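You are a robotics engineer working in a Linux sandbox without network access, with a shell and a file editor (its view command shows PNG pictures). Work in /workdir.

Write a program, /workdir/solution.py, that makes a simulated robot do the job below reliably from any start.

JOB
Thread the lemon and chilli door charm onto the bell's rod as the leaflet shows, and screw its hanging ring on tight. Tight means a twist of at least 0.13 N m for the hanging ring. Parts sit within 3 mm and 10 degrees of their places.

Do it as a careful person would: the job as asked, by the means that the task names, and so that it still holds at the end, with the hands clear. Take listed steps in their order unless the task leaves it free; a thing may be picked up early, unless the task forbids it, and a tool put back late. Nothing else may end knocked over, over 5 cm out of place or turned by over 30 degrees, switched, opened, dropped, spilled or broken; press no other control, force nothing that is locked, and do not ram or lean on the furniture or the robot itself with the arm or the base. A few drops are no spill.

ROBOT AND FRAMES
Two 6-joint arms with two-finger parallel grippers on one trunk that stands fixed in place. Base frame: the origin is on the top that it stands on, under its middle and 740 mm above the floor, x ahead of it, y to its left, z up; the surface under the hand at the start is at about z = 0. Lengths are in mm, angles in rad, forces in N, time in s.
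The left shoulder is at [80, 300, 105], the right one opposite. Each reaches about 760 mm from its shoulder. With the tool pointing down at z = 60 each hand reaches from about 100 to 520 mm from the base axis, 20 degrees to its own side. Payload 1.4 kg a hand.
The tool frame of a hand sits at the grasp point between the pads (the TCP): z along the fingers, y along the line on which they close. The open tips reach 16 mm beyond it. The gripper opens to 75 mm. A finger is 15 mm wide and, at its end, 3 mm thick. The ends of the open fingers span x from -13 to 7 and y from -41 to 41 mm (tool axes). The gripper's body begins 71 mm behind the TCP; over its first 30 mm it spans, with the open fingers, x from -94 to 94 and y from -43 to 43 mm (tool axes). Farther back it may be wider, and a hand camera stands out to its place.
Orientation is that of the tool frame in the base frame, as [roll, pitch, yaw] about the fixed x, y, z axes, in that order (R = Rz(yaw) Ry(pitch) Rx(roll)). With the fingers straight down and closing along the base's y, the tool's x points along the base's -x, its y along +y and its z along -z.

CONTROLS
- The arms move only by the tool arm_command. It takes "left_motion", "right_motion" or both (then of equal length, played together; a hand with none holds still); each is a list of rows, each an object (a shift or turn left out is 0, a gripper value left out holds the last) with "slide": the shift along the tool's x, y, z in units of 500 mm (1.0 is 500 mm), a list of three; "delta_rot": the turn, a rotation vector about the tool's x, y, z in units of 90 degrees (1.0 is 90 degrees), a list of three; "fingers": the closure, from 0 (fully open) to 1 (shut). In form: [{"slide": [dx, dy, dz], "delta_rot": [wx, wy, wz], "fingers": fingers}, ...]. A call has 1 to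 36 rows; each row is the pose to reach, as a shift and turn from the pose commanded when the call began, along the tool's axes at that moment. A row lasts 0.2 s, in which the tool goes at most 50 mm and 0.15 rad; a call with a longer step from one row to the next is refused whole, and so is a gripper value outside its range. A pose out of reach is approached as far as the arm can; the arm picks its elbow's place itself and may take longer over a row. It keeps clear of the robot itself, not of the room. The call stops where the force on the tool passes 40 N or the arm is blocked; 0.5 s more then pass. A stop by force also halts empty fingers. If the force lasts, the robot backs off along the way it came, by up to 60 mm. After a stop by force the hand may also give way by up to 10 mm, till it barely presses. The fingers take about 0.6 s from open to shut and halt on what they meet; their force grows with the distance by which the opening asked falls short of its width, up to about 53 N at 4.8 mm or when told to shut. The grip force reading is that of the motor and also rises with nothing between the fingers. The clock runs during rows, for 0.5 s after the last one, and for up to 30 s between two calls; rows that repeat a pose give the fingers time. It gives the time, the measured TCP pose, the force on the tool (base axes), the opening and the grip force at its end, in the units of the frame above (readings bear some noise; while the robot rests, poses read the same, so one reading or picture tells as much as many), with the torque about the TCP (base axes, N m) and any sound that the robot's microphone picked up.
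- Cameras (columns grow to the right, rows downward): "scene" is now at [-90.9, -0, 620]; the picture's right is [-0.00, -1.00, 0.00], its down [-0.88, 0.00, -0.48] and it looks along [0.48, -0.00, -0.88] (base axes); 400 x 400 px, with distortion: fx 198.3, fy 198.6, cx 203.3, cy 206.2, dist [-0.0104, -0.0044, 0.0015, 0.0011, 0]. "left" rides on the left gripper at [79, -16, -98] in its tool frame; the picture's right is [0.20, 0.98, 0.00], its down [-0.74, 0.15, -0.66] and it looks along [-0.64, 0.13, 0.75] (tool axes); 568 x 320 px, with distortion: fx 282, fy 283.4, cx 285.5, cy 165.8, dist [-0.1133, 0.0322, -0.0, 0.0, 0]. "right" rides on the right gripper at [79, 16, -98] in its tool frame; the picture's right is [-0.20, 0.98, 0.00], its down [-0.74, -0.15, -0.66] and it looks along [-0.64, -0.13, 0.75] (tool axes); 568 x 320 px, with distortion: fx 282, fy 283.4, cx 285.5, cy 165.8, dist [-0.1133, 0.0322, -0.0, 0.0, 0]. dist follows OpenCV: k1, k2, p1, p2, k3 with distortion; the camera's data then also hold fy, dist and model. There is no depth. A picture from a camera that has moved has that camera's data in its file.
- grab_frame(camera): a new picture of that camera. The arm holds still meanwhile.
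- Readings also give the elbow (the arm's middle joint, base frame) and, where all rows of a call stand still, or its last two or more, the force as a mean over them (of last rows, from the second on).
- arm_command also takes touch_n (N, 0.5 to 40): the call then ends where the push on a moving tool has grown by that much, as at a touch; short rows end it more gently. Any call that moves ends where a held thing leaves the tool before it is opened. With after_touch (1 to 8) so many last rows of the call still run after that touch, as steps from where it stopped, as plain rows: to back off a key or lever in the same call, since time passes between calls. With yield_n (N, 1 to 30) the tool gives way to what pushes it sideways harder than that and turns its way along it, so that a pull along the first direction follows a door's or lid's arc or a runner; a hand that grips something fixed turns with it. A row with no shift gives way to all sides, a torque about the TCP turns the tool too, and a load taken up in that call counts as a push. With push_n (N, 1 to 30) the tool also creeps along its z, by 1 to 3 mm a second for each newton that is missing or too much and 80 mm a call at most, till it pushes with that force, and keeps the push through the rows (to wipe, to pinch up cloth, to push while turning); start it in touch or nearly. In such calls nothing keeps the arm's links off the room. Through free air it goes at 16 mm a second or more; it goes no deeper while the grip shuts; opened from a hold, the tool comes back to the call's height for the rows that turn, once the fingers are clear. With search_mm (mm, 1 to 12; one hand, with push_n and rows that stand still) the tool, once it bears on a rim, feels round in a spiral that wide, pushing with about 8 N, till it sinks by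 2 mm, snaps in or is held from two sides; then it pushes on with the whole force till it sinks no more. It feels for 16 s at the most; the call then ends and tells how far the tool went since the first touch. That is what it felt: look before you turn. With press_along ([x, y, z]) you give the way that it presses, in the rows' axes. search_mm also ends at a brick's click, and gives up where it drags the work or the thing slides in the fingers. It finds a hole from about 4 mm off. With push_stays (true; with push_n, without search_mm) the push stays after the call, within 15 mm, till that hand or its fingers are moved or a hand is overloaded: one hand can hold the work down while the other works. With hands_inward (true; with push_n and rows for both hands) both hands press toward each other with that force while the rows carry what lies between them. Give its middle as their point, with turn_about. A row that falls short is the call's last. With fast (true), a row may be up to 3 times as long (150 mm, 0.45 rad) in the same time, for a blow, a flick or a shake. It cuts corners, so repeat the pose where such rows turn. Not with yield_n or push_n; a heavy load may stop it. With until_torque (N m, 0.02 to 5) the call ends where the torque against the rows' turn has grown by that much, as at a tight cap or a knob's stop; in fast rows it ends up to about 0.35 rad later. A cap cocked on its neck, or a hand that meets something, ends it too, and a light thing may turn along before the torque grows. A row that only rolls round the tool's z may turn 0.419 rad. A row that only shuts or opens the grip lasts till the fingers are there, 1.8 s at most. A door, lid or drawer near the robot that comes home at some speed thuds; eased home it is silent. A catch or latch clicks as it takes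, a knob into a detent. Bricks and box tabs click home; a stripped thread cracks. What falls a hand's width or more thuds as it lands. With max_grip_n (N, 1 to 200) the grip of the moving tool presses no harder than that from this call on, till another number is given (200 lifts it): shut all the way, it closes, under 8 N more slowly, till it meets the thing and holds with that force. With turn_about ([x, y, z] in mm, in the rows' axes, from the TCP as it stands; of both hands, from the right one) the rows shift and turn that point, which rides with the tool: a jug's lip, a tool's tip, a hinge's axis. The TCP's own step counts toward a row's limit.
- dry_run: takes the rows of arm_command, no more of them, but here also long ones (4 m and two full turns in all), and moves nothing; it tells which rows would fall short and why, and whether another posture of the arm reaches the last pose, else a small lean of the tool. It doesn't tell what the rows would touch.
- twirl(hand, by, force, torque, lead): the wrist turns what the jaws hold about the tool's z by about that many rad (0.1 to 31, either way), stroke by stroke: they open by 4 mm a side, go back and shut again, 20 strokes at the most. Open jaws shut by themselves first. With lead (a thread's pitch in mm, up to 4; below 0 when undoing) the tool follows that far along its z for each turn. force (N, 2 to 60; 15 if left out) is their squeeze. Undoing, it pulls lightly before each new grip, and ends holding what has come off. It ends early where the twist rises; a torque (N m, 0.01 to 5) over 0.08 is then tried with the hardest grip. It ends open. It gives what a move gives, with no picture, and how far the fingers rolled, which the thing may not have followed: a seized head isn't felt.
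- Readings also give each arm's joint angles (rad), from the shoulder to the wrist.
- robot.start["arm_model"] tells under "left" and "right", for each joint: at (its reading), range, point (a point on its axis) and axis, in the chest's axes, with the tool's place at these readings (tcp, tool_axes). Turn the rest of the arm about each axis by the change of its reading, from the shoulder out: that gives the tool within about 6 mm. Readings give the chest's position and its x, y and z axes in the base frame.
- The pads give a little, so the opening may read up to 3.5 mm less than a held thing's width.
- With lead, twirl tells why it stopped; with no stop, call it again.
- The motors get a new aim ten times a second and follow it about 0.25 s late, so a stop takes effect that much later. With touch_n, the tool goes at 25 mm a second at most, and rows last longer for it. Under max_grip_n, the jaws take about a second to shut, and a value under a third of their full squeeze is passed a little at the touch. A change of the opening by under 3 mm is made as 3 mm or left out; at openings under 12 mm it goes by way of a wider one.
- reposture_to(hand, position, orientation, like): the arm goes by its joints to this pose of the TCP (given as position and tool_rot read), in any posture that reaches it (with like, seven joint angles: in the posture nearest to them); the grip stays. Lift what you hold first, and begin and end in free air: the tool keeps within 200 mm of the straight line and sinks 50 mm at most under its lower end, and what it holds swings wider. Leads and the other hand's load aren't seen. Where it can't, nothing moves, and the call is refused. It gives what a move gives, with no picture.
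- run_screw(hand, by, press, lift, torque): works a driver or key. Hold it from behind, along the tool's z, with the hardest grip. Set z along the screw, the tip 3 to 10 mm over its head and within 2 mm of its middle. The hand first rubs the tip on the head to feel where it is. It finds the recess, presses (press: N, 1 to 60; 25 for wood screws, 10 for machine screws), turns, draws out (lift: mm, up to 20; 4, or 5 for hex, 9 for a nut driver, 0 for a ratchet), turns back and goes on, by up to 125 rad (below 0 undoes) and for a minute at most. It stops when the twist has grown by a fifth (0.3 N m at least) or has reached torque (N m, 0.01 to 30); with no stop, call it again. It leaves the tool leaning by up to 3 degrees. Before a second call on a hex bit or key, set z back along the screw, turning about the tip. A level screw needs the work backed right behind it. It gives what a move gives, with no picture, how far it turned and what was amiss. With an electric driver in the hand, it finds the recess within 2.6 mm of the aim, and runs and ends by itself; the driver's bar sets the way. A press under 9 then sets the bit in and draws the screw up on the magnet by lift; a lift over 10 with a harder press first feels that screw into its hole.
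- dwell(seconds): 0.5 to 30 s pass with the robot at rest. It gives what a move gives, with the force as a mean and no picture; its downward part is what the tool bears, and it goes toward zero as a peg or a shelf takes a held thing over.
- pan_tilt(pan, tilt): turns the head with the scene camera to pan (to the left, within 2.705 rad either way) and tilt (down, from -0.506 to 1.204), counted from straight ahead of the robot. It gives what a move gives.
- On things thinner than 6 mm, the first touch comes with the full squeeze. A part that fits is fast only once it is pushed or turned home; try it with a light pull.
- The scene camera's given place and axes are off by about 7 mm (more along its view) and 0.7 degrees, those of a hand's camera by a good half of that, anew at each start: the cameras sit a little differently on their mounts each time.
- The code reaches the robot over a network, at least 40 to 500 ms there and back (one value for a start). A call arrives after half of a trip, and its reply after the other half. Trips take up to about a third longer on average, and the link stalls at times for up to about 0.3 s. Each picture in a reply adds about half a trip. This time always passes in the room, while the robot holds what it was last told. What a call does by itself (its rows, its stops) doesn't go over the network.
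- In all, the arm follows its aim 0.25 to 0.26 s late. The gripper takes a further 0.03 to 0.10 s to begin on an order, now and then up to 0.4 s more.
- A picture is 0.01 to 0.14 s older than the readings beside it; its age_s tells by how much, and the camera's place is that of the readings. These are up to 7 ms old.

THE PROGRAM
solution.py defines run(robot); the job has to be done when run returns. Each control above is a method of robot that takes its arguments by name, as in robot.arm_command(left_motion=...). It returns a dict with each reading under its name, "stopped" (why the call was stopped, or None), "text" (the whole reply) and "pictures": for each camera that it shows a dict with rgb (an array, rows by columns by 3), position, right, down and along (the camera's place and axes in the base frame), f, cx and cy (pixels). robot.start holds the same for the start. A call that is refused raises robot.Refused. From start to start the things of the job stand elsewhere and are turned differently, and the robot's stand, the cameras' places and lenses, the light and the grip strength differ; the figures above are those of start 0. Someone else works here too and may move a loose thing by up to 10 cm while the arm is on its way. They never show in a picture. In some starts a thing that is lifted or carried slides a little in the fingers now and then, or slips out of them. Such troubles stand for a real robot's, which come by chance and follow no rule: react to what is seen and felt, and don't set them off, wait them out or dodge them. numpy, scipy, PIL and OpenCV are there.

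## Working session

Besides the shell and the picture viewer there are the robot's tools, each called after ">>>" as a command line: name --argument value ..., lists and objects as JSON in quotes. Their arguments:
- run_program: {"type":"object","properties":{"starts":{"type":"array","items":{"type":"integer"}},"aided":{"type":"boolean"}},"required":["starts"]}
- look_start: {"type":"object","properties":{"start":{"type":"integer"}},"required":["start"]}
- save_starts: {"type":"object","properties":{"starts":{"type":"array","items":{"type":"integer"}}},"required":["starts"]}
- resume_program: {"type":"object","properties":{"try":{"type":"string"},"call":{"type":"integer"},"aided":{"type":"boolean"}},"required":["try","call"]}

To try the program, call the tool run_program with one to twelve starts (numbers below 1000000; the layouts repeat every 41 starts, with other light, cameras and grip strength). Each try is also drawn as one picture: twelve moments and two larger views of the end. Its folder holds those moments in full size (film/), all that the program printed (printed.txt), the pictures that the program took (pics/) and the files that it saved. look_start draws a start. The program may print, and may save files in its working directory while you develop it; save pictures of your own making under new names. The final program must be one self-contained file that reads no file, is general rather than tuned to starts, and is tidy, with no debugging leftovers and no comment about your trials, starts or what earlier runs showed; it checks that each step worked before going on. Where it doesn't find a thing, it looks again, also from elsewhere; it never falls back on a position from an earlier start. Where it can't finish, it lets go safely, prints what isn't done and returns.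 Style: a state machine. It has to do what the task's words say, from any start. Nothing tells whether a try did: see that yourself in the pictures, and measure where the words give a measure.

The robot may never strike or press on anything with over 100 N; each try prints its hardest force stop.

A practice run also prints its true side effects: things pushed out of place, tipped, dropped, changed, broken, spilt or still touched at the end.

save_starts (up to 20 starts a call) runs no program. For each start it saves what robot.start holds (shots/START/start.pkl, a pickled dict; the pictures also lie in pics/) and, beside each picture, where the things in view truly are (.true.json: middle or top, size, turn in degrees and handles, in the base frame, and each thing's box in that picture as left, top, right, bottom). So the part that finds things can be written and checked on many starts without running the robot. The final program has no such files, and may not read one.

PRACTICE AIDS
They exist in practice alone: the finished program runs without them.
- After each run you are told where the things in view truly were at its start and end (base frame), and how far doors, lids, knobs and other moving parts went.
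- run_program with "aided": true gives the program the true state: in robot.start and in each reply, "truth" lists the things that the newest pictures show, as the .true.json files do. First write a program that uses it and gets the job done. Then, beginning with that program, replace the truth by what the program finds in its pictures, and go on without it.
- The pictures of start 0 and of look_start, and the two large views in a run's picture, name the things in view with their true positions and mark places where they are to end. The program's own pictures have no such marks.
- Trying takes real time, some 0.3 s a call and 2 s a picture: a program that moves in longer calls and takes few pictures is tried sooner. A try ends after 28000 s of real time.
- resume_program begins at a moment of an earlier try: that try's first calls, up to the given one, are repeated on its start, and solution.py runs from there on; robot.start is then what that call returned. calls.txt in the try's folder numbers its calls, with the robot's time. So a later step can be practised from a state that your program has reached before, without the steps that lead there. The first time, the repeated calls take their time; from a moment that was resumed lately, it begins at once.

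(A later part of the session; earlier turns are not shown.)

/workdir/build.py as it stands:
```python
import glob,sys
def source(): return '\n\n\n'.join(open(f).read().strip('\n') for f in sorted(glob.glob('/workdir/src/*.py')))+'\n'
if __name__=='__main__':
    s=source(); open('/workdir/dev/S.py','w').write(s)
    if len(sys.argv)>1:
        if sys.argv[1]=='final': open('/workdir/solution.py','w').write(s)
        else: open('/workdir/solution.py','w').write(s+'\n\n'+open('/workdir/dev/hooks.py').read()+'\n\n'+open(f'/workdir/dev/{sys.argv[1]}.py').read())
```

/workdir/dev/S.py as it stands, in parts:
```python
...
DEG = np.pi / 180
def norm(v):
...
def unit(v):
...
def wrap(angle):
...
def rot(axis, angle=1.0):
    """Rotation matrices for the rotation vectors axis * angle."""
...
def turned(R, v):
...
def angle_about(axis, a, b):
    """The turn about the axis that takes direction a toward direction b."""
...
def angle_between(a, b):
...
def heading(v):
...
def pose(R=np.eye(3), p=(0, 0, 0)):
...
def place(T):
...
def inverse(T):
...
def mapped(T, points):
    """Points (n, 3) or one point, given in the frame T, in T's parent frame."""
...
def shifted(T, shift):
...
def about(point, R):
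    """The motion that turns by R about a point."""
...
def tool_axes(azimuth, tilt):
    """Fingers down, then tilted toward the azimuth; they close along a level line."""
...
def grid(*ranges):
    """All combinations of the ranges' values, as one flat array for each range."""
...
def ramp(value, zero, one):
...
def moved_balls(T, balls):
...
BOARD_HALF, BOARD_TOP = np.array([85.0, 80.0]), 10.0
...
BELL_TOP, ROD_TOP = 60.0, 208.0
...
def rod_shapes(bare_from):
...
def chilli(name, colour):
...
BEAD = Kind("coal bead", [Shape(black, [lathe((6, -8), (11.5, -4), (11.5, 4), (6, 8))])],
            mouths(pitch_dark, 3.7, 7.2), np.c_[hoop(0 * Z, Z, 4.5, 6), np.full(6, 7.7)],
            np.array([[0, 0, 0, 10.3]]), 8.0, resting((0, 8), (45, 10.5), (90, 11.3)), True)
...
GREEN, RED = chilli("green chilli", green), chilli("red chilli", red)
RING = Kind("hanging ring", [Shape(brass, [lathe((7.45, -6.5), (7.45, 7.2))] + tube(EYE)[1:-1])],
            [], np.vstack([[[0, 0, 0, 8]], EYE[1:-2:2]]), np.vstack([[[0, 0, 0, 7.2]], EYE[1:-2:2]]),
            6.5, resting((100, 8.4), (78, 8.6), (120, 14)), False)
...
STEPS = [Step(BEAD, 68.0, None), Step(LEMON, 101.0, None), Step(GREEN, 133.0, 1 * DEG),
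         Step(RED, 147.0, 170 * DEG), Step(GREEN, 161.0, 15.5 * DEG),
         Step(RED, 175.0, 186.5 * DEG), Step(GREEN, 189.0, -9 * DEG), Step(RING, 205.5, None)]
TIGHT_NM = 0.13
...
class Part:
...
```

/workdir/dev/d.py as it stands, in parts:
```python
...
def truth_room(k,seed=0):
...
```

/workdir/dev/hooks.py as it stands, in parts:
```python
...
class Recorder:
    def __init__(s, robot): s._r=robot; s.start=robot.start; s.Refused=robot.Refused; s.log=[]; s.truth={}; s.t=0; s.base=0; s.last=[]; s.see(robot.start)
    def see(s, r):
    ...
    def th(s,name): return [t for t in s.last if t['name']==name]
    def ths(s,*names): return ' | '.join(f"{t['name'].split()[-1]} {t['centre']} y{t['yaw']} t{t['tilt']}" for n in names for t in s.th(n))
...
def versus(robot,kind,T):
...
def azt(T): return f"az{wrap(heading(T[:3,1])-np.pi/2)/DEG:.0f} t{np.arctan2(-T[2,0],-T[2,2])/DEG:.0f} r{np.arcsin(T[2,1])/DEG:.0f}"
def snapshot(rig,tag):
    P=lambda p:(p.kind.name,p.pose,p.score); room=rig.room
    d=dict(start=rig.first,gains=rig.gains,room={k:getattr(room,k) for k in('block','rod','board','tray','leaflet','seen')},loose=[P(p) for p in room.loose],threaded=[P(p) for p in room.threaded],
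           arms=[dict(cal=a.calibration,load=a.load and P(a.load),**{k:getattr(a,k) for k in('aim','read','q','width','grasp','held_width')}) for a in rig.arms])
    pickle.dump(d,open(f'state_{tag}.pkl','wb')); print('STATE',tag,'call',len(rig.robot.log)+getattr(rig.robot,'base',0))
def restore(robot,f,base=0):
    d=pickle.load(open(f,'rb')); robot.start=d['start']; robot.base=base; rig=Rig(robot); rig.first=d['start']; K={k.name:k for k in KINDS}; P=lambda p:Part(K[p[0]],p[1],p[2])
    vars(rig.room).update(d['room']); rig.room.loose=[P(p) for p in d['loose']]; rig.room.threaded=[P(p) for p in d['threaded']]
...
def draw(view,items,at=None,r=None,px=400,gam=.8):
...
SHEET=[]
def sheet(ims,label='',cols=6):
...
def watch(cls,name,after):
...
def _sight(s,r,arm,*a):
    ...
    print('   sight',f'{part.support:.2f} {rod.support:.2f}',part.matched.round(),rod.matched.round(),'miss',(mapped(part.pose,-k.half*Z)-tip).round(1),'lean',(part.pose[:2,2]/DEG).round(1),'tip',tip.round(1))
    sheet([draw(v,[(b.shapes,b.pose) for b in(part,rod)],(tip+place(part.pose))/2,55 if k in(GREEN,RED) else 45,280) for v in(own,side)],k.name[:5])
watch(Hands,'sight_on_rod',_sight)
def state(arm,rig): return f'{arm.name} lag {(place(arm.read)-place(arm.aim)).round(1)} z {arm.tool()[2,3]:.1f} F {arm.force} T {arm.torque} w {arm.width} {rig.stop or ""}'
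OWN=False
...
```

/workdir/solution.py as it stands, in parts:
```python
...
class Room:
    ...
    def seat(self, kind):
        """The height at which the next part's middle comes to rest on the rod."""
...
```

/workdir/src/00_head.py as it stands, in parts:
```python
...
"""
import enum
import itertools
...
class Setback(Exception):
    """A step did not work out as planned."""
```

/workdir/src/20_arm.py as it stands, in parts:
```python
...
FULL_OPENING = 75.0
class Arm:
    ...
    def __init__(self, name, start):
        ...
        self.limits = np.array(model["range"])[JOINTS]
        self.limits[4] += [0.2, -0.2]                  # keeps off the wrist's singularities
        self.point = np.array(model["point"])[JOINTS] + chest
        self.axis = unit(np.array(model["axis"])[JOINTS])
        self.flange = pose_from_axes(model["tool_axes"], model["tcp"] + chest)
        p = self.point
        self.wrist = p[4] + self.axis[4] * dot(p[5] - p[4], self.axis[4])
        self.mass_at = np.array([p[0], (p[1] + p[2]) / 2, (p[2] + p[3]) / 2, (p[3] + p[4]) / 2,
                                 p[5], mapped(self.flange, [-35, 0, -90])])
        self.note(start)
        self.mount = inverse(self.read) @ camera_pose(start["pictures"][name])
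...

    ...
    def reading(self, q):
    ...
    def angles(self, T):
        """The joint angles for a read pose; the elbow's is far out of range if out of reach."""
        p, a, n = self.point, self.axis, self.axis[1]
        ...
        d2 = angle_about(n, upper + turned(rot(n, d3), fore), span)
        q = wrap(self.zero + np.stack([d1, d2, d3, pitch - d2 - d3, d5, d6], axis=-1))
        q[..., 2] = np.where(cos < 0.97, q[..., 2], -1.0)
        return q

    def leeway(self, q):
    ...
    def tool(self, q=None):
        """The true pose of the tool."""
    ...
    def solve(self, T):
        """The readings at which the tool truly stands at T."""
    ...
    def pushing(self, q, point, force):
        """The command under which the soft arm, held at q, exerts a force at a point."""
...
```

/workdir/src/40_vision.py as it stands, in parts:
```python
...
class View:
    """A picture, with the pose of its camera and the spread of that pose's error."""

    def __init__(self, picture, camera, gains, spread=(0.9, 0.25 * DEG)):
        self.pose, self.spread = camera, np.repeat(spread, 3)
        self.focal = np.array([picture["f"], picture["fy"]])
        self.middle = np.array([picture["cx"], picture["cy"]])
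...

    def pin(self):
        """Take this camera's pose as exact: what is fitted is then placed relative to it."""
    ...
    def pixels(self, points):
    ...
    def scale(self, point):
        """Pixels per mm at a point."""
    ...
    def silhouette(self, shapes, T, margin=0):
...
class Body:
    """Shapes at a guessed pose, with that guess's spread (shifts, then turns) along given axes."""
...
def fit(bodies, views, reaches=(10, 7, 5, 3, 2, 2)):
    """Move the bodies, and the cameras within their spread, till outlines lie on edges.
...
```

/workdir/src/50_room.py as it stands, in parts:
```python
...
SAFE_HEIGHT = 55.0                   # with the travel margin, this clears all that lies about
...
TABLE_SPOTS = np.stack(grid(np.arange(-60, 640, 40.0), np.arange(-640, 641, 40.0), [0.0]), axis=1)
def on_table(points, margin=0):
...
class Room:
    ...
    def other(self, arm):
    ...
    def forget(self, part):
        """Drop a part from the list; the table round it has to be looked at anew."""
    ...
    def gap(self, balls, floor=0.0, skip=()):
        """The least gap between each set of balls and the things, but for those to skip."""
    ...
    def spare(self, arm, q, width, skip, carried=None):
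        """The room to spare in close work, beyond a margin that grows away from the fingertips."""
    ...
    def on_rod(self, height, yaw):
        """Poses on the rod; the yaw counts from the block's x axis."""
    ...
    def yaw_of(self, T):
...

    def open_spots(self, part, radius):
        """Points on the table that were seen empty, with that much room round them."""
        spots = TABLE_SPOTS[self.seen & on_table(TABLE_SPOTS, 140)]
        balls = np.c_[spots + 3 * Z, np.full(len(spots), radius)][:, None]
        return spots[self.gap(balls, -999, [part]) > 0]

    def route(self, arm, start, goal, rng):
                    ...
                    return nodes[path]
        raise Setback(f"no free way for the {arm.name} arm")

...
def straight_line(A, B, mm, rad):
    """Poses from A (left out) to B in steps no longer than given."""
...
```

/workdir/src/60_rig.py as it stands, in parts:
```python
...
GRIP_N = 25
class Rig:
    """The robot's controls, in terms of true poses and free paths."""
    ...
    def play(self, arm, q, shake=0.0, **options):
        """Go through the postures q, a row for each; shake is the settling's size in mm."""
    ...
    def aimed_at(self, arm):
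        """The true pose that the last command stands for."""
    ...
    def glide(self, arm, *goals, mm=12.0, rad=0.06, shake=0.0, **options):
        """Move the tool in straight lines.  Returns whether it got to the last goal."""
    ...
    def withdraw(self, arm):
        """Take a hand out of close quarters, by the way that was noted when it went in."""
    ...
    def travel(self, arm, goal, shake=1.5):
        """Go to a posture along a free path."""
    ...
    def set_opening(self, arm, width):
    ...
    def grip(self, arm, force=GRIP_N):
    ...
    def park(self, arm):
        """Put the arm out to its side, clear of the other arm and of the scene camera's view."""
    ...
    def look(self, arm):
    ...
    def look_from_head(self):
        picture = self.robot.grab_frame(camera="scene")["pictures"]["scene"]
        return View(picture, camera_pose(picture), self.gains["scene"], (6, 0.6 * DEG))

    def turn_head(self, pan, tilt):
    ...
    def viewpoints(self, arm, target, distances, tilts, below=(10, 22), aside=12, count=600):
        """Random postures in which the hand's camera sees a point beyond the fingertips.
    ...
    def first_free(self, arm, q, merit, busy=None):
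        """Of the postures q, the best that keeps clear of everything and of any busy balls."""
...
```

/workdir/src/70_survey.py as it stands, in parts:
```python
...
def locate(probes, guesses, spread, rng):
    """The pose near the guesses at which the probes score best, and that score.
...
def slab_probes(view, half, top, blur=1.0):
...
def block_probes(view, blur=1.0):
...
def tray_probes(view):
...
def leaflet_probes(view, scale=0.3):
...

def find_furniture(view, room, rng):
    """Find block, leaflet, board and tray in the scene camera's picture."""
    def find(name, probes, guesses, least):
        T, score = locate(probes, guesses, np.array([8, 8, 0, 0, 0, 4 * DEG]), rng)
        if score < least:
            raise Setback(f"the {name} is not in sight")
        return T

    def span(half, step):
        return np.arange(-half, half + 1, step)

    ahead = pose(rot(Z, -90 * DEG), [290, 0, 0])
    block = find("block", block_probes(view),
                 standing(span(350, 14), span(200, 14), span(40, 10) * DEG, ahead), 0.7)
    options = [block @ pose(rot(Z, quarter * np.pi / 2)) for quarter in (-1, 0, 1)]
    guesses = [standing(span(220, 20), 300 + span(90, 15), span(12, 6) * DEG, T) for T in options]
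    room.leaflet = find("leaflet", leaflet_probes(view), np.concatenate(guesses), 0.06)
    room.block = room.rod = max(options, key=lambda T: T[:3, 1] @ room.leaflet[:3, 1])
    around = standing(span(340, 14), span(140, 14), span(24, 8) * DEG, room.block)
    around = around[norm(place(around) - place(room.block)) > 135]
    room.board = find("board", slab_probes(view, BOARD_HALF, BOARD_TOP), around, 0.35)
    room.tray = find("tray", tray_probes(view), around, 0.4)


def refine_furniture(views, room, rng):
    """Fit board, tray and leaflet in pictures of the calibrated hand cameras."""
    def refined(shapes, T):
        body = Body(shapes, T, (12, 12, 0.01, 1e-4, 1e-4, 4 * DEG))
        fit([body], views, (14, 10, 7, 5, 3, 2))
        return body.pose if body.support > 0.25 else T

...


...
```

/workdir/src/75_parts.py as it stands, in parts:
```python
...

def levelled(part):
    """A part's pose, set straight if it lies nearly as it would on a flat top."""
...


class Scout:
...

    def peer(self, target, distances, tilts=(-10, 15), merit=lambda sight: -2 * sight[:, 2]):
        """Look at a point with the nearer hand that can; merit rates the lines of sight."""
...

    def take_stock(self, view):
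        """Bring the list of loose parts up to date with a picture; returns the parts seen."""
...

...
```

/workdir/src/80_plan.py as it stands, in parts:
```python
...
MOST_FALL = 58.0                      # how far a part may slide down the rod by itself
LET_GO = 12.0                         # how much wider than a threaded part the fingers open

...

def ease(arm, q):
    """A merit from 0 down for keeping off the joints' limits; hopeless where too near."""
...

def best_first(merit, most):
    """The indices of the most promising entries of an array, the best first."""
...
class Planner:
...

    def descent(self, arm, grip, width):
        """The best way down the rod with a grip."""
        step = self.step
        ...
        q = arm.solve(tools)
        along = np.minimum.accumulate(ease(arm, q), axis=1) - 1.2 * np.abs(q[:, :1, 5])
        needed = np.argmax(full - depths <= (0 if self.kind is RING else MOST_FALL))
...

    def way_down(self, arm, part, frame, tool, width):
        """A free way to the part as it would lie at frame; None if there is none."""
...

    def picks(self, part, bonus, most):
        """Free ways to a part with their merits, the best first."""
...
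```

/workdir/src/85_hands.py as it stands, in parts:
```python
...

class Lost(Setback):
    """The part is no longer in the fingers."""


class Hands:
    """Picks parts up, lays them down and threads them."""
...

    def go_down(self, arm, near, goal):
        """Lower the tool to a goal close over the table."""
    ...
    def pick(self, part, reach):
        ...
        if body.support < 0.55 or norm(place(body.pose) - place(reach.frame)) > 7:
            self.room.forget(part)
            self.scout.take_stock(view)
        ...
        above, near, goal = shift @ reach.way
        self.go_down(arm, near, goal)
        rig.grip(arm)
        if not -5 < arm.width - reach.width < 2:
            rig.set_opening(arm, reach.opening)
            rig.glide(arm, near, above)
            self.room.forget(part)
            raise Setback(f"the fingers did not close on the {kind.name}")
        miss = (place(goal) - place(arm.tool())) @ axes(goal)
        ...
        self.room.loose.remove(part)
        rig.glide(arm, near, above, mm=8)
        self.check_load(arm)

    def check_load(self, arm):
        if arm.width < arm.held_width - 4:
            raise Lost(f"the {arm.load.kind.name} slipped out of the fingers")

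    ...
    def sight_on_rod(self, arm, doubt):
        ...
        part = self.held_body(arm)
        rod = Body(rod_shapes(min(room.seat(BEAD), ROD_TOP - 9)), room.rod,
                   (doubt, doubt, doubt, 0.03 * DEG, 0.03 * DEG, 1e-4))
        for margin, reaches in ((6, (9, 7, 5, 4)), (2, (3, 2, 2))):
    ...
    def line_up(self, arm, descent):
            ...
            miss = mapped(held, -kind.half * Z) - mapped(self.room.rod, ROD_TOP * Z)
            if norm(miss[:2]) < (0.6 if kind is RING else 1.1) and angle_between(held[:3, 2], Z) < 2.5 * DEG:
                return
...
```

```bash
cd /workdir && cat > dev/ed.py <<'E'
def sub(f,a,b,n=1):
    f='/workdir/src/'+f; s=open(f).read(); assert s.count(a)>=1,(f,a); assert n!=1 or s.count(a)==1,(f,a,s.count(a)); open(f,'w').write(s.replace(a,b))
def cut(f,a,b,new):
    """replace from marker a up to (not including) marker b (None = end)"""
    f='/workdir/src/'+f; s=open(f).read(); assert s.count(a)==1,(f,a,s.count(a)); i=s.index(a); j=len(s) if b is None else s.index(b,i+1); open(f,'w').write(s[:i]+new+s[j:])
E
cd dev && python - <<'E'
from ed import *
sub('20_arm.py','''        self.limits[4] += [0.2, -0.2]                  # keeps off the wrist's singularities
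''','')
sub('20_arm.py','''        p = self.point
        self.wrist =''','''        p = self.point
        stretched = self.zero[2] - angle_about(self.axis[1], p[2] - p[1], p[3] - p[2])
        self.limits[2, 0] = stretched + 0.15           # keeps off the elbow's singularity
        self.limits[4] += [0.2, -0.2]                  # and off the wrist's
        self.wrist =''')
sub('20_arm.py','''        q = wrap(self.zero + np.stack([d1, d2, d3, pitch - d2 - d3, d5, d6], axis=-1))
        q[..., 2] = np.where(cos < 0.97, q[..., 2], -1.0)
        return q
''','''        return wrap(self.zero + np.stack([d1, d2, d3, pitch - d2 - d3, d5, d6], axis=-1))
''')
sub('20_arm.py',"the elbow's is far out of range if out of reach","out of reach, the elbow's is beyond its limit")

# ---- survey
cut('70_survey.py','def find_furniture','def refine_furniture','''def find_furniture(view, room, rng):
    """Find block, leaflet, board and tray in the scene camera's picture."""
    def find(probes, guesses, least):
        T, score = locate(probes, guesses, np.array([8, 8, 0, 0, 0, 4 * DEG]), rng)
        return T if score > least else None

    def span(half, step):
        return np.arange(-half, half + 1, step)

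    ahead = pose(rot(Z, -90 * DEG), [290, 0, 0])
    guesses = standing(span(350, 14), span(200, 14), span(40, 10) * DEG, ahead)
    block = find(block_probes(view), guesses, 0.7)
    if block is None:
        raise Setback("the threading block is not in sight")
    options = [block @ pose(rot(Z, quarter * np.pi / 2)) for quarter in (-1, 0, 1)]
    guesses = [standing(span(220, 20), 300 + span(90, 15), span(12, 6) * DEG, T) for T in options]
    leaflet = find(leaflet_probes(view), np.concatenate(guesses), 0.06)
    if leaflet is None:
        raise Setback("the leaflet is not in sight")
    room.leaflet = leaflet
    room.block = room.rod = max(options, key=lambda T: T[:3, 1] @ leaflet[:3, 1])
    around = standing(span(340, 14), span(140, 14), span(24, 8) * DEG, room.block)
    around = around[norm(place(around) - place(room.block)) > 135]
    room.board = find(slab_probes(view, BOARD_HALF, BOARD_TOP), around, 0.35)
    room.tray = find(tray_probes(view), around, 0.4)


''')
sub('70_survey.py','''    def refined(shapes, T):
''','''    def refined(shapes, T):
        if T is None:
            return None
''')

# ---- on-rod sighting
sub('75_parts.py','''def levelled(part):''','''def find_on_rod(view, room, kind, heights, yaws):
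    """The part that fits best on the rod at about one of the heights and yaws, or None."""
    height, yaw = grid(heights, yaws)
    poses = room.on_rod(height, yaw)
    middles = mapped(poses, kind.core[:, :3])
    inside = view.pick(patch_depth(view, kind, view.hidden == 0), view.pixels(middles))
    filled = np.clip(inside / view.scale(middles) / kind.core[:, 3], -1, 1).mean(axis=1)
    bodies = []
    while len(bodies) < 4 and filled.max() > 0.3:
        k = np.argmax(filled)
        filled[(np.abs(height - height[k]) < 5) & (np.abs(wrap(yaw - yaw[k])) < 14 * DEG)] = 0
        bodies.append(Body(kind.shapes, poses[k], (1, 1, 3, DEG, DEG, 10 * DEG)))
        fit(bodies[-1:], [view], (8, 6, 4, 3, 2))
    body = max(bodies, key=lambda body: body.support + body.closeness, default=None)
    return Part(kind, body.pose, body.support) if body and body.support > 0.45 else None


def levelled(part):''')
cut('75_parts.py','    def peer(','    def take_stock','''    def view_of(self, target, distances, tilts, merit, first=None):
        """A picture of a point; merit rates the lines of sight.  None if no hand can take one.

        Unless an arm to try first is given, that is the one on the point's side.
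        """
        first = first or self.room.arms[int(target[1] < 20)]
        for arm in (first, self.room.other(first)):
            self.rig.park(self.room.other(arm))
            q = self.rig.viewpoints(arm, target, distances, tilts, (12, 20), 15, 1000)
            sight = unit(target - place(arm.tool(q) @ arm.lens))
            q = self.rig.first_free(arm, q, merit(sight) - 0.15 * norm(q - arm.q))
            if q is not None:
                self.rig.travel(arm, q)
                return self.rig.look(arm)
        return None

    def peer(self, target, distances, tilts, merit=lambda sight: -2 * sight[:, 2]):
        """Look at a point on the table; returns the picture and the loose parts in it."""
        view = self.view_of(target, distances, tilts, merit)
        return view, self.take_stock(view) if view else []

    def inspect_rod(self, step, arm):
        """Measure a step's part on the rod; None if it shows from no side."""
        room, sights = self.room, []
        heights = np.arange(step.seat, ROD_TOP + 4, 3)
        yaws = [0.0] if step.kind.round else np.arange(72) * 5 * DEG
        along = room.on_rod(step.seat, step.yaw or 0)[:3, 0]

        def merit(sight):
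            value = -4 * np.abs(sight[:, 2] + 0.5)
            if sights:
                value += 2 * np.minimum(angle_between(sight[:, None], np.array(sights)).min(1), 0.8)
            return value - (step.yaw is not None) * np.abs(sight @ along)

        for _ in range(3):
            target = mapped(room.rod, step.seat * Z)
            view = self.view_of(target, (175, 230), (10, 50), merit, arm)
            if view is None:
                break
            sights.append(unit(target - place(view.pose)))
            part = find_on_rod(view, room, step.kind, heights, yaws)
            if part:
                return part
        return None

''')

# ---- planner: regrip on the rod
sub('80_plan.py','''    def way_down(''','''    def regrip(self, part):
        """A way to take a threaded part again and bring it to its seat, or nearer; else None."""
        turn = 0 if self.kind.round else wrap(self.step.yaw - self.room.yaw_of(part.pose))
        yaws = self.room.yaw_of(part.pose) + np.arange(24 if self.kind.round else 1) * 15 * DEG
        top = ROD_TOP + TIP_GAP + self.kind.half
        for share in (1, 0.5, 0.25):
            heights = [top, part.pose[2, 3], self.step.seat, top]
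            turns = share * turn * np.array([0, 0, 1, 1])
            frames = np.array([self.room.on_rod(heights, yaw + turns) for yaw in yaws])
            tools = frames[:, None] @ self.grips.tool[:, None]
            merit = np.array([ease(arm, arm.solve(tools)).min(axis=-1) for arm in self.room.arms])
            for a, f, g in best_first(merit, 30):
                arm, way, width = self.room.arms[a], tools[f, g], self.grips.width[g]
                path = np.concatenate([straight_line(A, B, 12, 0.15) for A, B in zip(way, way[1:])])
                if self.gap(arm, path, width + LET_GO, part).min() > 0:
                    return Reach(arm, frames[f, 1], way, width, width + LET_GO)
        return None

    def way_down(''')
sub('80_plan.py','''    def descent(self, arm, grip, width):
        """The best way down the rod with a grip."""''','''    def descent(self, arm, grip, width, leeway=LEEWAY):
        """The best way down the rod with a grip."""''')
sub('80_plan.py','np.minimum.accumulate(ease(arm, q), axis=1)','np.minimum.accumulate(ease(arm, q, leeway), axis=1)')
cut('80_plan.py','def ease(','def best_first','''def ease(arm, q, least=LEEWAY):
    """A merit from 0 down for keeping off the joints' limits; hopeless where too near."""
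    leeway = arm.leeway(q)
    stretch = ramp(norm(place(arm.reading(q)) - arm.point[1]), 420, 650)
    return np.where(leeway > least, -2 * ramp(leeway, 0.25, LEEWAY) ** 2 - stretch, -np.inf)


''')
sub('80_plan.py','''LET_GO = 12.0 ''','''LEEWAY = 0.035                        # how far plans keep from the joints' limits
LET_GO = 12.0 ''')

# ---- hands
cut('85_hands.py','    def go_down','    def pick','''    def go_down(self, arm, above, near, goal):
        """Lower the tool to a goal close over the table."""
        arm.way_out = [near, above]
        if not self.rig.glide(arm, near, goal, mm=8, shake=LOW_SHAKE):
            raise Setback(f"the {arm.name} hand was stopped on its way down")
        miss = place(goal) - place(arm.tool())
        if norm(miss) > 0.9:
            self.rig.glide(arm, shifted(self.rig.aimed_at(arm), np.clip(miss, -2, 2)),
                           shake=0.6 * LOW_SHAKE)

''')
sub('85_hands.py','''        self.go_down(arm, near, goal)
        rig.grip''','''        self.go_down(arm, above, near, goal)
        rig.grip''')
sub('85_hands.py','''            rig.glide(arm, near, above)
            self.room.forget(part)''','''            self.room.forget(part)''')
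sub('85_hands.py','''        rig.glide(arm, near, above, mm=8)
        self.check_load(arm)''','''        rig.withdraw(arm)
        self.check_load(arm)''')
sub('85_hands.py','''        self.go_down(arm, near, goal)
        self.check_load(arm)''','''        self.go_down(arm, above, near, goal)
        self.check_load(arm)''')
sub('85_hands.py','''        rig.glide(arm, near, above)

''','''        rig.withdraw(arm)

''')
sub('85_hands.py','''class Lost(Setback):
    """The part is no longer in the fingers."""


''','')
sub('85_hands.py','raise Lost(','raise Setback(')
sub('85_hands.py','''        rod = Body(rod_shapes(min(room.seat(BEAD), ROD_TOP - 9)), room.rod,
''','''        step = STEPS[len(room.threaded)]
        rod = Body(rod_shapes(min(step.seat - step.kind.half + 8, ROD_TOP - 9)), room.rod,
''')
cut('85_hands.py','            if norm(miss[:2]) < (0.6',None,'''            upright = angle_between(held[:3, 2], Z) < 2.5 * DEG
            if upright and norm(miss[:2]) < (0.6 if kind is RING else 1.1):
                return
        if norm(miss[:2]) > 1.3:
            raise Setback(f"the {kind.name} could not be lined up with the rod")

    def lower(self, arm, goal, wiggles=2):
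        """Slide the held part down the rod.  Returns whether the hand got down to the goal."""
        for shake in [0.0] + wiggles * [np.array([1.8, 1.8, 0])]:
            if not self.rig.glide(arm, goal, mm=4, shake=shake):
                return False
            if arm.tool()[2, 3] < goal[2, 3] + 4:
                return True
        return False

    def thread(self, arm, descent):
        """Lower the lined-up part down the rod, and let go of it."""
        rig, part, top = self.rig, arm.load, self.rig.aimed_at(arm)
        arm.way_out = [top]
        to_seat = (top @ arm.grasp)[2, 3] - STEPS[len(self.room.threaded)].seat
        depth = min(descent.depth, to_seat - 1)
        if not self.lower(arm, shifted(top, -min(depth, TIP_GAP + 8) * Z)):
            raise Setback(f"the {part.kind.name} did not go over the rod's tip")
        if depth > TIP_GAP + 8:
            self.lower(arm, shifted(top, -depth * Z))
        rig.set_opening(arm, arm.held_width + LET_GO + 1)
        self.hand_over_to_rod(arm)
        rig.withdraw(arm)

    def hand_over_to_rod(self, arm):
        """Note that the part which was held should now sit on the rod."""
        part, arm.load = arm.load, None
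        yaw = self.room.yaw_of(arm.tool() @ arm.grasp)
        part.pose = self.room.on_rod(STEPS[len(self.room.threaded)].seat, yaw)
        self.room.threaded.append(part)

    def adjust(self, reach):
        """Take a threaded part again, and turn it or push it down."""
        rig, arm = self.rig, reach.arm
        above, taken, brought, away = reach.way
        rig.park(self.room.other(arm))
        rig.set_opening(arm, reach.opening)
        rig.travel(arm, arm.solve(above))
        arm.way_out = [above]
        if not self.lower(arm, taken, 0):
            raise Setback(f"the {arm.name} hand was stopped on its way down")
        rig.grip(arm)
        try:
            self.lower(arm, brought)
            arm.way_out = [away]
        finally:
            rig.set_opening(arm, reach.opening)
        rig.withdraw(arm)

    def put_away(self, arm):
        """Let go of what is in the fingers close over an open spot of the table."""
        part, rig = arm.load, self.rig
        rig.park(self.room.other(arm))
        spots = self.room.open_spots(part, 70, unseen=True)
        R = tool_axes(heading(spots - arm.point[0]), 10 * DEG)
        balls = moved_balls(pose(tool_axes(0, 10 * DEG)) @ arm.grasp, part.kind.balls)
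        goals = pose(R, spots + max(np.max(balls[:, 3] - balls[:, 2]) + 2, 19) * Z)
        above = arm.solve(shifted(goals, (SAFE_HEIGHT + 20) * Z))
        q = rig.first_free(arm, above, ease(arm, above) - norm(spots - place(arm.tool())) / 400)
        if q is None:
            raise Setback(f"there is no room to put the {part.kind.name} down")
        rig.travel(arm, q)
        arm.way_out = [arm.tool(q)]
        rig.glide(arm, shifted(arm.tool(q), -(SAFE_HEIGHT + 20) * Z), mm=8)
        part.pose, arm.load = arm.tool() @ arm.grasp, None
        rig.set_opening(arm, FULL_OPENING)
        self.room.forget(part)
        rig.withdraw(arm)
''')
cut('50_room.py','    def open_spots','        balls = np.c_[spots','''    def open_spots(self, part, radius, unseen=False):
        """Points on the table that were seen empty, with that much room round them."""
        spots = TABLE_SPOTS[(self.seen | unseen) & on_table(TABLE_SPOTS, 140)]
''')
E
cat > ../src/88_ring.py <<'E'
# ------------------------------------------------------------------------------ screwing

class Screwing:
    """Turns the threaded ring by its eye, up to a quarter of a turn at a stroke.

    The bell stands loose in the block.  Once the ring is seated, the whole charm turns with it,
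    unless the bell is pressed down hard enough to hold against the twist.
    """

    TILT, OPENING, SWEEP = 50 * DEG, 45.0, 45 * DEG
    LIGHT_N, HARDEST_GRIP_N = 2.5, 200

    def __init__(self, rig):
        self.rig, self.room = rig, rig.room
        self.chilli, self.ring = rig.room.threaded[-2:]
        self.arm, self.middle = self.best_stand()
        self.azimuth = None           # the hand's, while it is at the ring
        self.idle_twist = []          # what the arm's friction alone makes the twist read

    def eye(self):
        return mapped(self.room.rod, (self.ring.pose[2, 3] + 20.8) * Z)

    def tools(self, azimuth):
        R = tool_axes(azimuth, self.TILT)
        return pose(R, self.eye() - turned(R, PAD))

    def commands(self, arm, azimuth, push):
        return arm.pushing(arm.solve(self.tools(azimuth)), self.eye(), np.multiply.outer(push, -Z))

    def best_stand(self):
        """The arm, and the azimuth round which its strokes have the most room."""
        options = []
        for arm, aside in itertools.product(self.room.arms, np.arange(-20, 21, 10) * DEG):
            middle = heading(self.eye() - arm.point[0]) + aside
            azimuth = middle + np.linspace(-1.15, 1.15, 7) * self.SWEEP
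            q = arm.solve(self.tools(azimuth))
            if self.room.spare(arm, q, self.OPENING, [self.ring]).min() > 0:
                pressing = self.commands(arm, azimuth, np.full(7, 16.0))
                merit = ease(arm, q).min() + ease(arm, pressing, -1).min() - abs(aside)
                options.append((merit, arm, middle))
        merit, arm, middle = max(options, key=lambda option: option[0], default=(-np.inf, 0, 0))
        if not np.isfinite(merit):
            raise Setback("neither hand has room to turn the ring")
        return arm, middle

    def go_to(self, azimuth):
        """Bring the open fingers round the ring's eye, from the given side."""
        rig, arm = self.rig, self.arm
        if not arm.way_out:
            rig.park(self.room.other(arm))
            rig.set_opening(arm, self.OPENING)
            rig.travel(arm, arm.solve(self.stand_off(azimuth)), shake=0)
            self.azimuth = azimuth
        count = int(abs(azimuth - self.azimuth) / (7.5 * DEG)) + 2
        arm.way_out = [self.stand_off(azimuth)]
        way = self.tools(np.linspace(self.azimuth, azimuth, count))
        if not rig.glide(arm, *way, mm=10, rad=0.14, shake=0.9):
            raise Setback(f"the {arm.name} hand was stopped on its way to the ring")
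        self.azimuth = azimuth

    def stand_off(self, azimuth):
        return shifted(self.tools(azimuth) @ pose(p=-25 * Z), 20 * Z)

    def grip_azimuth(self, way):
        """From where the fingers meet the eye squarely, for a stroke in the given way (+ or -)."""
        ideal = self.middle - way * (self.SWEEP - 38 * DEG)
        return ideal + wrap(4 * (heading(self.ring.pose[:3, 0]) - ideal)) / 4

    def meets_flat(self):
        """Whether the fingers would close on the eye's faces rather than on its rim."""
        return abs(np.cos(heading(self.ring.pose[:3, 0]) - self.azimuth)) > 0.7

    def sight(self):
        """Measure ring and top chilli in the hand's picture; returns how far the chilli turned."""
        room, view = self.room, self.rig.look(self.arm).pin()
        before = room.yaw_of(self.chilli.pose)
        for part, turns in ((self.ring, np.arange(-9, 9)), (self.chilli, np.arange(-12, 13))):
            height, yaw = [part.pose[2, 3]], room.yaw_of(part.pose)
            seen = find_on_rod(view, room, part.kind, height, [yaw])
            if seen is None or seen.score < 0.65:
                seen = find_on_rod(view, room, part.kind, height, yaw + turns * 10 * DEG)
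            if seen is None:
                raise Setback(f"the {part.kind.name} does not show on the rod")
            part.pose = seen.pose
            view.hidden = view.hidden | view.silhouette(part.kind.shapes, part.pose, 2)
        turn = wrap(room.yaw_of(self.chilli.pose) - before)
        for part in room.threaded[:-2]:
            part.pose = about(place(room.rod), rot(Z, turn)) @ part.pose
        return turn

    def make_ready(self, way=-1):
        """Go where the next stroke begins; returns how far the charm turned since the last look."""
        self.go_to(self.grip_azimuth(way))
        turn = self.sight()
        if abs(self.grip_azimuth(way) - self.azimuth) > 12 * DEG:
            self.go_to(self.grip_azimuth(way))
        return turn

    def gap_below(self):
        """The gap between the ring's foot and the top chilli."""
        return (self.ring.pose - self.chilli.pose)[2, 3] - RING.half - self.chilli.kind.half

    def sweep(self, azimuth, pushes):
        """Turn the gripping hand to an azimuth while its push goes from one force to another."""
        count = int(max(abs(azimuth - self.azimuth) / (5 * DEG), np.ptp(pushes) / 2)) + 1
        way, push = (np.linspace(a, b, count + 1)[1:] for a, b in ((self.azimuth, azimuth), pushes))
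        if not self.rig.play(self.arm, self.commands(self.arm, way, push)):
            raise Setback(f"the stroke was stopped: {self.rig.stop}")
        self.ring.pose = about(self.eye(), rot(Z, azimuth - self.azimuth)) @ self.ring.pose
        self.azimuth, self.arm.way_out = azimuth, [self.stand_off(azimuth)]

    def stroke(self, angle, push=LIGHT_N, grip=GRIP_N):
        """Grip the eye, press and turn.  Returns the twist as it read at the end of the turn."""
        rig, arm = self.rig, self.arm
        end = np.clip(self.azimuth + angle, *np.sort([self.azimuth,
                                                      self.middle + np.sign(angle) * self.SWEEP]))
        rig.grip(arm, grip)
        try:
            if arm.width < 2:
                raise Setback("the fingers did not close on the ring")
            self.sweep(self.azimuth, (0, push))
            self.sweep(end, (push, push))
            twist = (arm.torque + np.cross(place(arm.tool()) - self.eye(), arm.force) / 1000)[2]
            self.sweep(end, (push, 0))
        finally:
            rig.set_opening(arm, self.OPENING)
        return twist
E
cat > ../src/90_job.py <<'E'
# ------------------------------------------------------------------------------ the job

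class State(enum.Enum):
    SURVEY = enum.auto()              # find the big things from the head
    CALIBRATE = enum.auto()           # find the arms' errors by looking at the block
    FIND = enum.auto()                # find and measure the next part, and plan its way
    PICK = enum.auto()
    LAY_DOWN = enum.auto()            # put it where it can be taken better
    LINE_UP = enum.auto()
    THREAD = enum.auto()
    CHECK = enum.auto()               # see how it sits on the rod
    ADJUST = enum.auto()
    RUN_DOWN = enum.auto()            # screw the ring down till it is seated
    TIGHTEN = enum.auto()
    SQUARE_UP = enum.auto()           # turn the charm on till it faces as it did
    RECOVER = enum.auto()
    GIVE_UP = enum.auto()
    CLEAR = enum.auto()               # take the hands away
    DONE = enum.auto()


class Job:
    """The state machine.  Each state is a method that returns the next state."""

    HEAD_POSES = [(0, 1.07), (0.25, 1.0), (-0.25, 1.0), (0, 0.85)]
    MOST_SETBACKS, MOST_STROKES = 10, 30

    def __init__(self, robot):
        self.rig = Rig(robot)
        self.room, self.scout = self.rig.room, Scout(self.rig)
        self.hands = Hands(self.rig, self.scout)
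        self.count = 0                # steps whose part has been seen in its place
        self.setbacks = 0             # since the last progress
        self.adjustments = 0          # of the present part
        self.failed = None            # the state that met the last setback
        self.last_seen = None         # where the present part was laid down or lost
        self.planner = self.part = self.reach = self.descent = self.screwing = None
        self.facing = None            # the top chilli's yaw before the ring was turned
        self.tight = False
        self.remarks = []

    def run(self):
        state = State.SURVEY
        while state is not State.DONE:
            try:
                state = getattr(self, state.name.lower())()
            except Setback as setback:
                print(f"{state.name}: {setback}")
                self.setbacks += 1
                if state is not State.RECOVER:
                    self.failed = state
                state = State.RECOVER if self.setbacks <= self.MOST_SETBACKS else State.GIVE_UP

    @property
    def step(self):
        return STEPS[self.count]

    def survey(self):
        rig, room = self.rig, self.room
        if self.setbacks:
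            rig.turn_head(*self.HEAD_POSES[self.setbacks % len(self.HEAD_POSES)])
        find_furniture(rig.look_from_head(), room, rig.rng)
        for arm in room.arms:
            rig.park(arm)
        find_furniture(rig.look_from_head(), room, rig.rng)
        if (room.board is None or room.tray is None) and self.setbacks < 3:
            raise Setback("the board or the tray is not in sight")
        return State.CALIBRATE

    def calibrate(self):
        rig, room, sightings = self.rig, self.room, []
        for arm in room.arms:
            rig.park(room.other(arm))
            sightings += filter(None, [sight_fingers(rig, arm)])
            visited, wanted = [], len(sightings) + 6
            while len(sightings) < wanted:
                q = block_viewpoint(rig, arm, visited)
                if q is None or len(visited) == 10:
                    raise Setback(f"the {arm.name} hand's camera does not find the block")
                visited.append(q)
                rig.travel(arm, q)
                sightings += filter(None, [sight_block(rig, arm)])
                if len(sightings) > wanted - 6:
                    misfits = calibrate(room, sightings)
        if np.median(misfits) > 8:
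            raise Setback("the sightings of the block do not agree")
        views = [s.view for s in sightings if s.q is not None]
        for s in sightings:
            if s.q is not None:
                s.view.pose, s.view.spread = s.arm.tool(s.q) @ s.arm.lens, View.SPREAD
        refine_furniture(views, room, rig.rng)
        self.setbacks = 0
        return State.FIND

    def find(self):
        room, kind = self.room, self.step.kind
        if self.planner is None or self.planner.step is not self.step:
            self.planner = Planner(room, self.step)
        planner = self.planner
        home = room.tray if kind in (GREEN, RED) else room.board
        near = place(room.block if home is None else home)
        parts = self.scout.search(kind, near if self.last_seen is None else self.last_seen)
        parts.sort(key=lambda part: -planner.pick_for_rod(part)[0])
        for part in parts:
            self.part = self.scout.inspect(part)
            self.reach = planner.pick_for_rod(self.part)[1] or planner.pick_for_table(self.part)[1]
            if self.reach:
                return State.PICK
        raise Setback(f"no {kind.name} can be taken as it lies")

    def pick(self):
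        self.hands.pick(self.part, self.reach)
        self.hands.measure_grasp(self.reach.arm)
        return State.LINE_UP

    def lay_down(self):
        arm, part, planner = self.reach.arm, self.part, self.planner
        _, reach = planner.set_down(arm, part, inverse(arm.grasp), self.reach.width,
                                    planner.rest_places(part))
        self.rig.park(self.room.other(arm))
        if reach:
            self.hands.lay_down(reach)
        else:
            self.hands.put_away(arm)
        self.last_seen = place(part.pose)
        self.setbacks += 1
        return State.FIND if self.setbacks <= self.MOST_SETBACKS else State.GIVE_UP

    def line_up(self):
        arm = self.reach.arm
        self.descent = self.planner.descent(arm, inverse(arm.grasp), self.reach.width, 0.01)
        if self.descent.top is None:
            return State.LAY_DOWN
        self.hands.line_up(arm, self.descent)
        return State.THREAD

    def thread(self):
        self.hands.thread(self.reach.arm, self.descent)
        return State.CHECK

    def check(self):
        room, step = self.room, self.step
        seen = self.scout.inspect_rod(step, self.reach.arm)
        if seen is None:
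            room.threaded.pop()
            room.seen[:], self.last_seen = False, place(room.rod)
            raise Setback(f"the {step.kind.name} is not on the rod")
        self.part = room.threaded[-1] = seen
        high = seen.pose[2, 3] - step.seat
        askew = 0 if step.yaw is None else abs(wrap(room.yaw_of(seen.pose) - step.yaw))
        if high > 4 or askew > 5 * DEG:
            if self.adjustments < 4:
                return State.ADJUST
            self.remarks.append(f"the {step.kind.name} of step {self.count + 1} sits {high:.0f} mm "
                                f"high and {askew / DEG:.0f} degrees askew")
        self.count += 1
        self.setbacks, self.adjustments, self.last_seen = 0, 0, None
        return State.FIND if self.count < len(STEPS) else State.RUN_DOWN

    def adjust(self):
        self.adjustments += 1
        reach = self.planner.regrip(self.part)
        if reach is None:
            raise Setback(f"the {self.part.kind.name} can't be reached on the rod")
        self.hands.adjust(reach)
        return State.CHECK

    def run_down(self):
        screwing = self.screwing = self.screwing or Screwing(self.rig)
        if self.facing is None:
            self.facing = self.room.yaw_of(screwing.chilli.pose)
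        screwing.make_ready()
        for _ in range(self.MOST_STROKES):
            twist = screwing.stroke(-np.pi)
            if screwing.make_ready() > -12 * DEG:
                screwing.idle_twist.append(twist)
            elif screwing.gap_below() < 1.5:
                return State.TIGHTEN
            else:
                for _ in range(4):
                    screwing.make_ready(+1)
                    screwing.stroke(np.pi)
                raise Setback("the ring bound before it was down")
        raise Setback("the ring does not run down its thread")

    def tighten(self):
        screwing = self.screwing
        screwing.make_ready()
        for push in (14, 14, 18, 22):
            while not screwing.meets_flat() or screwing.azimuth < screwing.middle:
                screwing.stroke(-np.pi)
                screwing.make_ready()
            twist = screwing.stroke(-50 * DEG, push, screwing.HARDEST_GRIP_N)
            twist -= np.median(screwing.idle_twist or [0.12])
            bell_slipped = screwing.make_ready() < -15 * DEG
            if bell_slipped and twist > 1.3 * TIGHT_NM:
                self.tight = True
                return State.SQUARE_UP
        raise Setback(f"the ring took a twist of only {twist:.2f} N m")

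    def square_up(self):
        screwing = self.screwing
        for _ in range(10):
            turn = wrap(self.facing - self.room.yaw_of(screwing.chilli.pose))
            if abs(turn) < 2.5 * DEG:
                return State.CLEAR
            if turn > 20 * DEG:
                turn -= 2 * np.pi
            screwing.make_ready(np.sign(turn))
            screwing.stroke(turn, 0.5)
            screwing.sight()
        raise Setback("the charm does not turn to face as it did")

    def recover(self):
        """Get the hands out of close quarters, and go on from what is in them and on the rod."""
        rig, room = self.rig, self.room
        if self.failed in (State.SURVEY, State.CALIBRATE):
            return State.SURVEY
        for arm in room.arms:
            if arm.load and arm.width < 2:
                self.note_loss(arm)
            rig.withdraw(arm)
        for arm in room.arms:
            if arm.load and arm.width > arm.held_width - 4 and self.setbacks % 3:
                self.hands.measure_grasp(arm)
                return State.LINE_UP
            if arm.load:
                self.hands.put_away(arm)
                self.last_seen = place(self.part.pose)
        if self.count == len(STEPS):
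            return State.SQUARE_UP if self.tight else State.RUN_DOWN
        return State.CHECK if len(room.threaded) > self.count else State.FIND

    def note_loss(self, arm):
        """A part that slipped out lies anywhere below, or on the rod if it was lost over it."""
        self.last_seen = place(arm.tool() @ arm.grasp) * [1, 1, 0]
        self.room.seen[:] = False
        if norm(self.last_seen - place(self.room.rod)) < 12:
            self.rig.set_opening(arm, arm.held_width + LET_GO + 1)
            self.hands.hand_over_to_rod(arm)
        arm.load = None

    def give_up(self):
        for arm in self.room.arms:
            if arm.load:
                with contextlib.suppress(Setback):
                    self.hands.put_away(arm)
        self.remarks += [f"step {number}, the {step.kind.name}, is not on the rod"
                         for number, step in enumerate(STEPS, 1) if number > self.count]
        self.remarks.append("the charm is turned askew" if self.tight else "the ring is not tight")
        return State.CLEAR

    def clear(self):
        for arm in self.room.arms if self.room.block is not None else []:
            try:
                self.rig.park(arm)
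            except Setback as setback:
                self.remarks.append(f"a hand may not be clear: {setback}")
        for remark in self.remarks:
            print("Not done:", remark)
        if not self.remarks:
            print("The charm is threaded and its ring is tight.")
        return State.DONE


def run(robot):
    Job(robot).run()
E
python - <<'E'
from ed import *
sub('00_head.py','import enum','import contextlib\nimport enum')
sub('40_vision.py','''    def __init__(self, picture, camera, gains, spread=(0.9, 0.25 * DEG)):
        self.pose, self.spread = camera, np.repeat(spread, 3)
''','''    SPREAD = np.repeat([0.9, 0.25 * DEG], 3)           # of a calibrated hand's camera

    def __init__(self, picture, camera, gains):
        self.pose, self.spread = camera, self.SPREAD
''')
sub('60_rig.py',', self.gains["scene"], (6, 0.6 * DEG))',', self.gains["scene"])')
E
cd .. && python build.py && cd dev && python - <<'E'
from d import *
rig=truth_room(10); print(rig.arms[0].limits[2])
seen=set()
for k in range(41):
    rig=truth_room(k); room=rig.room; key=tuple(place(room.rod).round())
    if key in seen: continue
    seen.add(key); room.loose=[]; room.threaded=[Part(s.kind,room.on_rod(s.seat,s.yaw or 0)) for s in STEPS]
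    s=Screwing(rig); a=s.arm; az=s.middle+np.array([-45,-20,0,20,45,52])*DEG
    print(k,key,a.name,round((s.middle-heading(s.eye()-a.point[0]))/DEG),[a.leeway(s.commands(a,az,np.full(6,N))).round(2) for N in (0,14,22)])
E
```

```text
[0.39 3.05]
0 (np.float64(236.0), np.float64(-10.0), np.float64(0.0)) left 0 [array([0.47, 0.77, 0.84, 0.77, 0.47, 0.34]), array([0.35, 0.57, 0.61, 0.57, 0.35, 0.24]), array([0.27, 0.45, 0.48, 0.45, 0.27, 0.18])]
1 (np.float64(286.0), np.float64(90.0), np.float64(0.0)) left 0 [array([0.41, 0.71, 0.77, 0.71, 0.41, 0.28]), array([0.29, 0.5 , 0.54, 0.5 , 0.29, 0.19]), array([0.22, 0.39, 0.41, 0.39, 0.22, 0.14])]
2 (np.float64(236.0), np.float64(90.0), np.float64(0.0)) right 0 [array([0.49, 0.81, 0.88, 0.81, 0.49, 0.34]), array([0.35, 0.6 , 0.65, 0.6 , 0.35, 0.23]), array([0.28, 0.48, 0.52, 0.48, 0.27, 0.17])]
3 (np.float64(245.0), np.float64(-52.0), np.float64(0.0)) left 0 [array([0.5 , 0.8 , 0.87, 0.8 , 0.5 , 0.35]), array([0.36, 0.59, 0.64, 0.59, 0.36, 0.25]), array([0.29, 0.48, 0.51, 0.48, 0.29, 0.19])]
4 (np.float64(286.0), np.float64(40.0), np.float64(0.0)) right 0 [array([0.5 , 0.81, 0.87, 0.81, 0.5 , 0.35]), array([0.36, 0.6 , 0.64, 0.6 , 0.36, 0.24]), array([0.28, 0.48, 0.51, 0.48, 0.28, 0.18])]
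7 (np.float64(286.0), np.float64(140.0), np.float64(0.0)) left 0 [array([0.34, 0.64, 0.71, 0.64, 0.34, 0.21]), array([0.23, 0.44, 0.48, 0.44, 0.23, 0.13]), array([0.17, 0.33, 0.35, 0.33, 0.17, 0.09])]
8 (np.float64(236.0), np.float64(40.0), np.float64(0.0)) right 0 [array([0.49, 0.8 , 0.86, 0.8 , 0.49, 0.35]), array([0.36, 0.59, 0.63, 0.59, 0.36, 0.25]), array([0.29, 0.47, 0.5 , 0.47, 0.29, 0.19])]
13 (np.float64(286.0), np.float64(-10.0), np.float64(0.0)) left 0 [array([0.49, 0.8 , 0.86, 0.8 , 0.49, 0.35]), array([0.36, 0.59, 0.63, 0.59, 0.36, 0.25]), array([0.29, 0.47, 0.5 , 0.47, 0.29, 0.19])]
18 (np.float64(286.0), np.float64(-60.0), np.float64(0.0)) right 0 [array([0.44, 0.74, 0.8 , 0.74, 0.44, 0.31]), array([0.32, 0.53, 0.57, 0.53, 0.32, 0.22]), array([0.25, 0.42, 0.44, 0.42, 0.25, 0.17])]
```

```bash
cd /workdir && df -h . | tail -1 && du -sh runs && cat > dev/j.py <<'E'
RESUME=None   # (try, tag, call)
def _log(job,name):
    f=getattr(Job,name)
    def g(s):
        R=s.rig.robot; t,c=R.t,time.process_time()
        try: r=f(s)
        except Setback as e:
            print(f'{R.t:5.0f} #{len(R.log)+R.base} {name} FAILED',{k:v for k,v in R.reply.items() if 'sound' in k or 'heard' in k} or ''); raise
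        room=s.room; x=''
        if name=='calibrate': x=f'{place(room.block)} '+' '.join(str((a.calibration[:6]/DEG).round(1)) for a in room.arms)+f' board {room.board is not None and place(room.board).round()} tray {room.tray is not None and place(room.tray).round()} leaf {place(room.leaflet).round()}'
        if name=='find': q=s.reach; x=f'{versus(R,s.part.kind,s.part.pose)} {s.part.score:.2f} {q.arm.name} {azt(q.way[-1])} w{q.width:.0f}+{q.opening-q.width:.0f}'
        if name=='pick': a=s.reach.arm; x=f'w {a.width} {versus(R,s.part.kind,a.tool()@a.grasp)}'
        if name=='line_up' and r is State.THREAD: x=f'{azt(s.reach.arm.tool())} depth {s.descent.depth:.0f}'
        if name=='check': p=room.threaded[-1]; x=f'{versus(R,p.kind,p.pose)} {p.score:.2f} z {p.pose[2,3]:.1f} yaw {room.yaw_of(p.pose)/DEG:.1f} {R.ths("bell rod")}'
        print(f'{R.t:5.0f} #{len(R.log)+R.base} {name} [{R.t-t:.0f}s cpu {time.process_time()-c:.0f}] {x}')
        if name in('calibrate','check','run_down','tighten','lay_down'):
            tag=len(R.log)+R.base; snapshot(s.rig,tag,dict(state=r.name,arm=s.reach and s.reach.arm.name,**{k:getattr(s,k) for k in('count','facing','tight','last_seen')}))
        return r
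    setattr(Job,name,g)
for _s in State:
    if _s is not State.DONE: _log(Job,_s.name.lower())
def _ring(s,r):
    R=s.rig.robot; t=(R.th('hanging ring') or [None])[0]; C=sorted(R.th('resin chilli'),key=lambda t:-t['centre'][2]); B=(R.th('bell rod') or [None])[0]
    print(f'   ring {s.ring.pose[2,3]-6.5:.1f} gap {s.gap_below():.1f} yaw {heading(s.ring.pose[:3,0])/DEG:.0f} az {(s.azimuth-s.middle)/DEG:.0f} xy {place(s.ring.pose)[:2].round(1)} chilli {heading(s.chilli.pose[:3,0])/DEG:.0f} turn {r and round(r/DEG)}',*(['|',t['foot_top_z'][0],t['yaw'],t['tilt'],[int(c['yaw']) for c in C],B and B['yaw']] if t else []))
watch(Screwing,'sight',_ring)
watch(Screwing,'stroke',lambda s,r,*a:print(f'   stroke {np.round(a,2)} twist {r and round(r,2)}'))
_fr=find_on_rod
def find_on_rod(view,room,kind,heights,yaws):
    p=_fr(view,room,kind,heights,yaws)
    if len(heights)>1 or p is None or (kind is RING and len(SHEET)%4==0) or len(yaws)>1: sheet([draw(view,[(kind.shapes,p.pose)] if p else [],mapped(room.rod,heights[0]*Z),62,280)],f'{kind.name[:5]} {p and round(p.score,2)}')
    return p
@recorded
def run(robot):
    job=Job(robot); job.rig.first=robot.start
    if not RESUME: return job.run()
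    job.rig=rig=restore(robot,f'/workdir/runs/{RESUME[0]}/state_{RESUME[1]}.pkl',RESUME[2]); job.room=rig.room; job.scout=Scout(rig); job.hands=Hands(rig,job.scout)
    d=dict(rig.extra); d.update(RESUME[3] if len(RESUME)>3 else {}); first=State[d.pop('state')]; a=d.pop('arm'); job.reach=a and Reach(rig.arms[a=='right'],None,None,None,None); vars(job).update(d)
    job.survey=lambda:first; job.run()
E
python - <<'E'
s=open('/workdir/dev/hooks.py').read()
s=s.replace("def snapshot(rig,tag):","def snapshot(rig,tag,extra=None):").replace("d=dict(start=rig.first,","d=dict(extra=extra,start=rig.first,").replace("'grasp','held_width')","'grasp','held_width','way_out')")
s=s.replace("; print('STATE',tag,'call',len(rig.robot.log)+getattr(rig.robot,'base',0))","")
s=s.replace("rig.first=d['start']; K=","rig.first=d['start']; rig.extra=d.get('extra'); K=")
s=s.replace("s.base=0; s.last=[];","s.base=0; s.last=[]; s.reply={};")
s=s.replace("""    sheet([draw(v,[(b.shapes,b.pose) for b in(part,rod)],(tip+place(part.pose))/2,55 if k in(GREEN,RED) else 45,280) for v in(own,side)],k.name[:5])""","""    if r is None or min(part.support,rod.support)<.7: sheet([draw(v,[(b.shapes,b.pose) for b in(part,rod)],(tip+place(part.pose))/2,55 if k in(GREEN,RED) else 45,280) for v in(own,side)],k.name[:5])""")
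s=s[:s.index('def state(arm,rig)')]
open('/workdir/dev/hooks.py','w').write(s)
E
cp dev/j.py dev/jr.py; sed -i "1s/.*/RESUME=('017_start10',8,292,dict(state='THREAD',arm='left',count=7,descent=Descent(0,None,17.0)))/" dev/jr.py; sed -i 's/d=dict(rig.extra)/d=dict(rig.extra or {})/' dev/j.py dev/jr.py; python build.py jr; python -c "import solution"
```

```text
/dev/vda        252G  2.3G   79G   3% /
639M	runs
```

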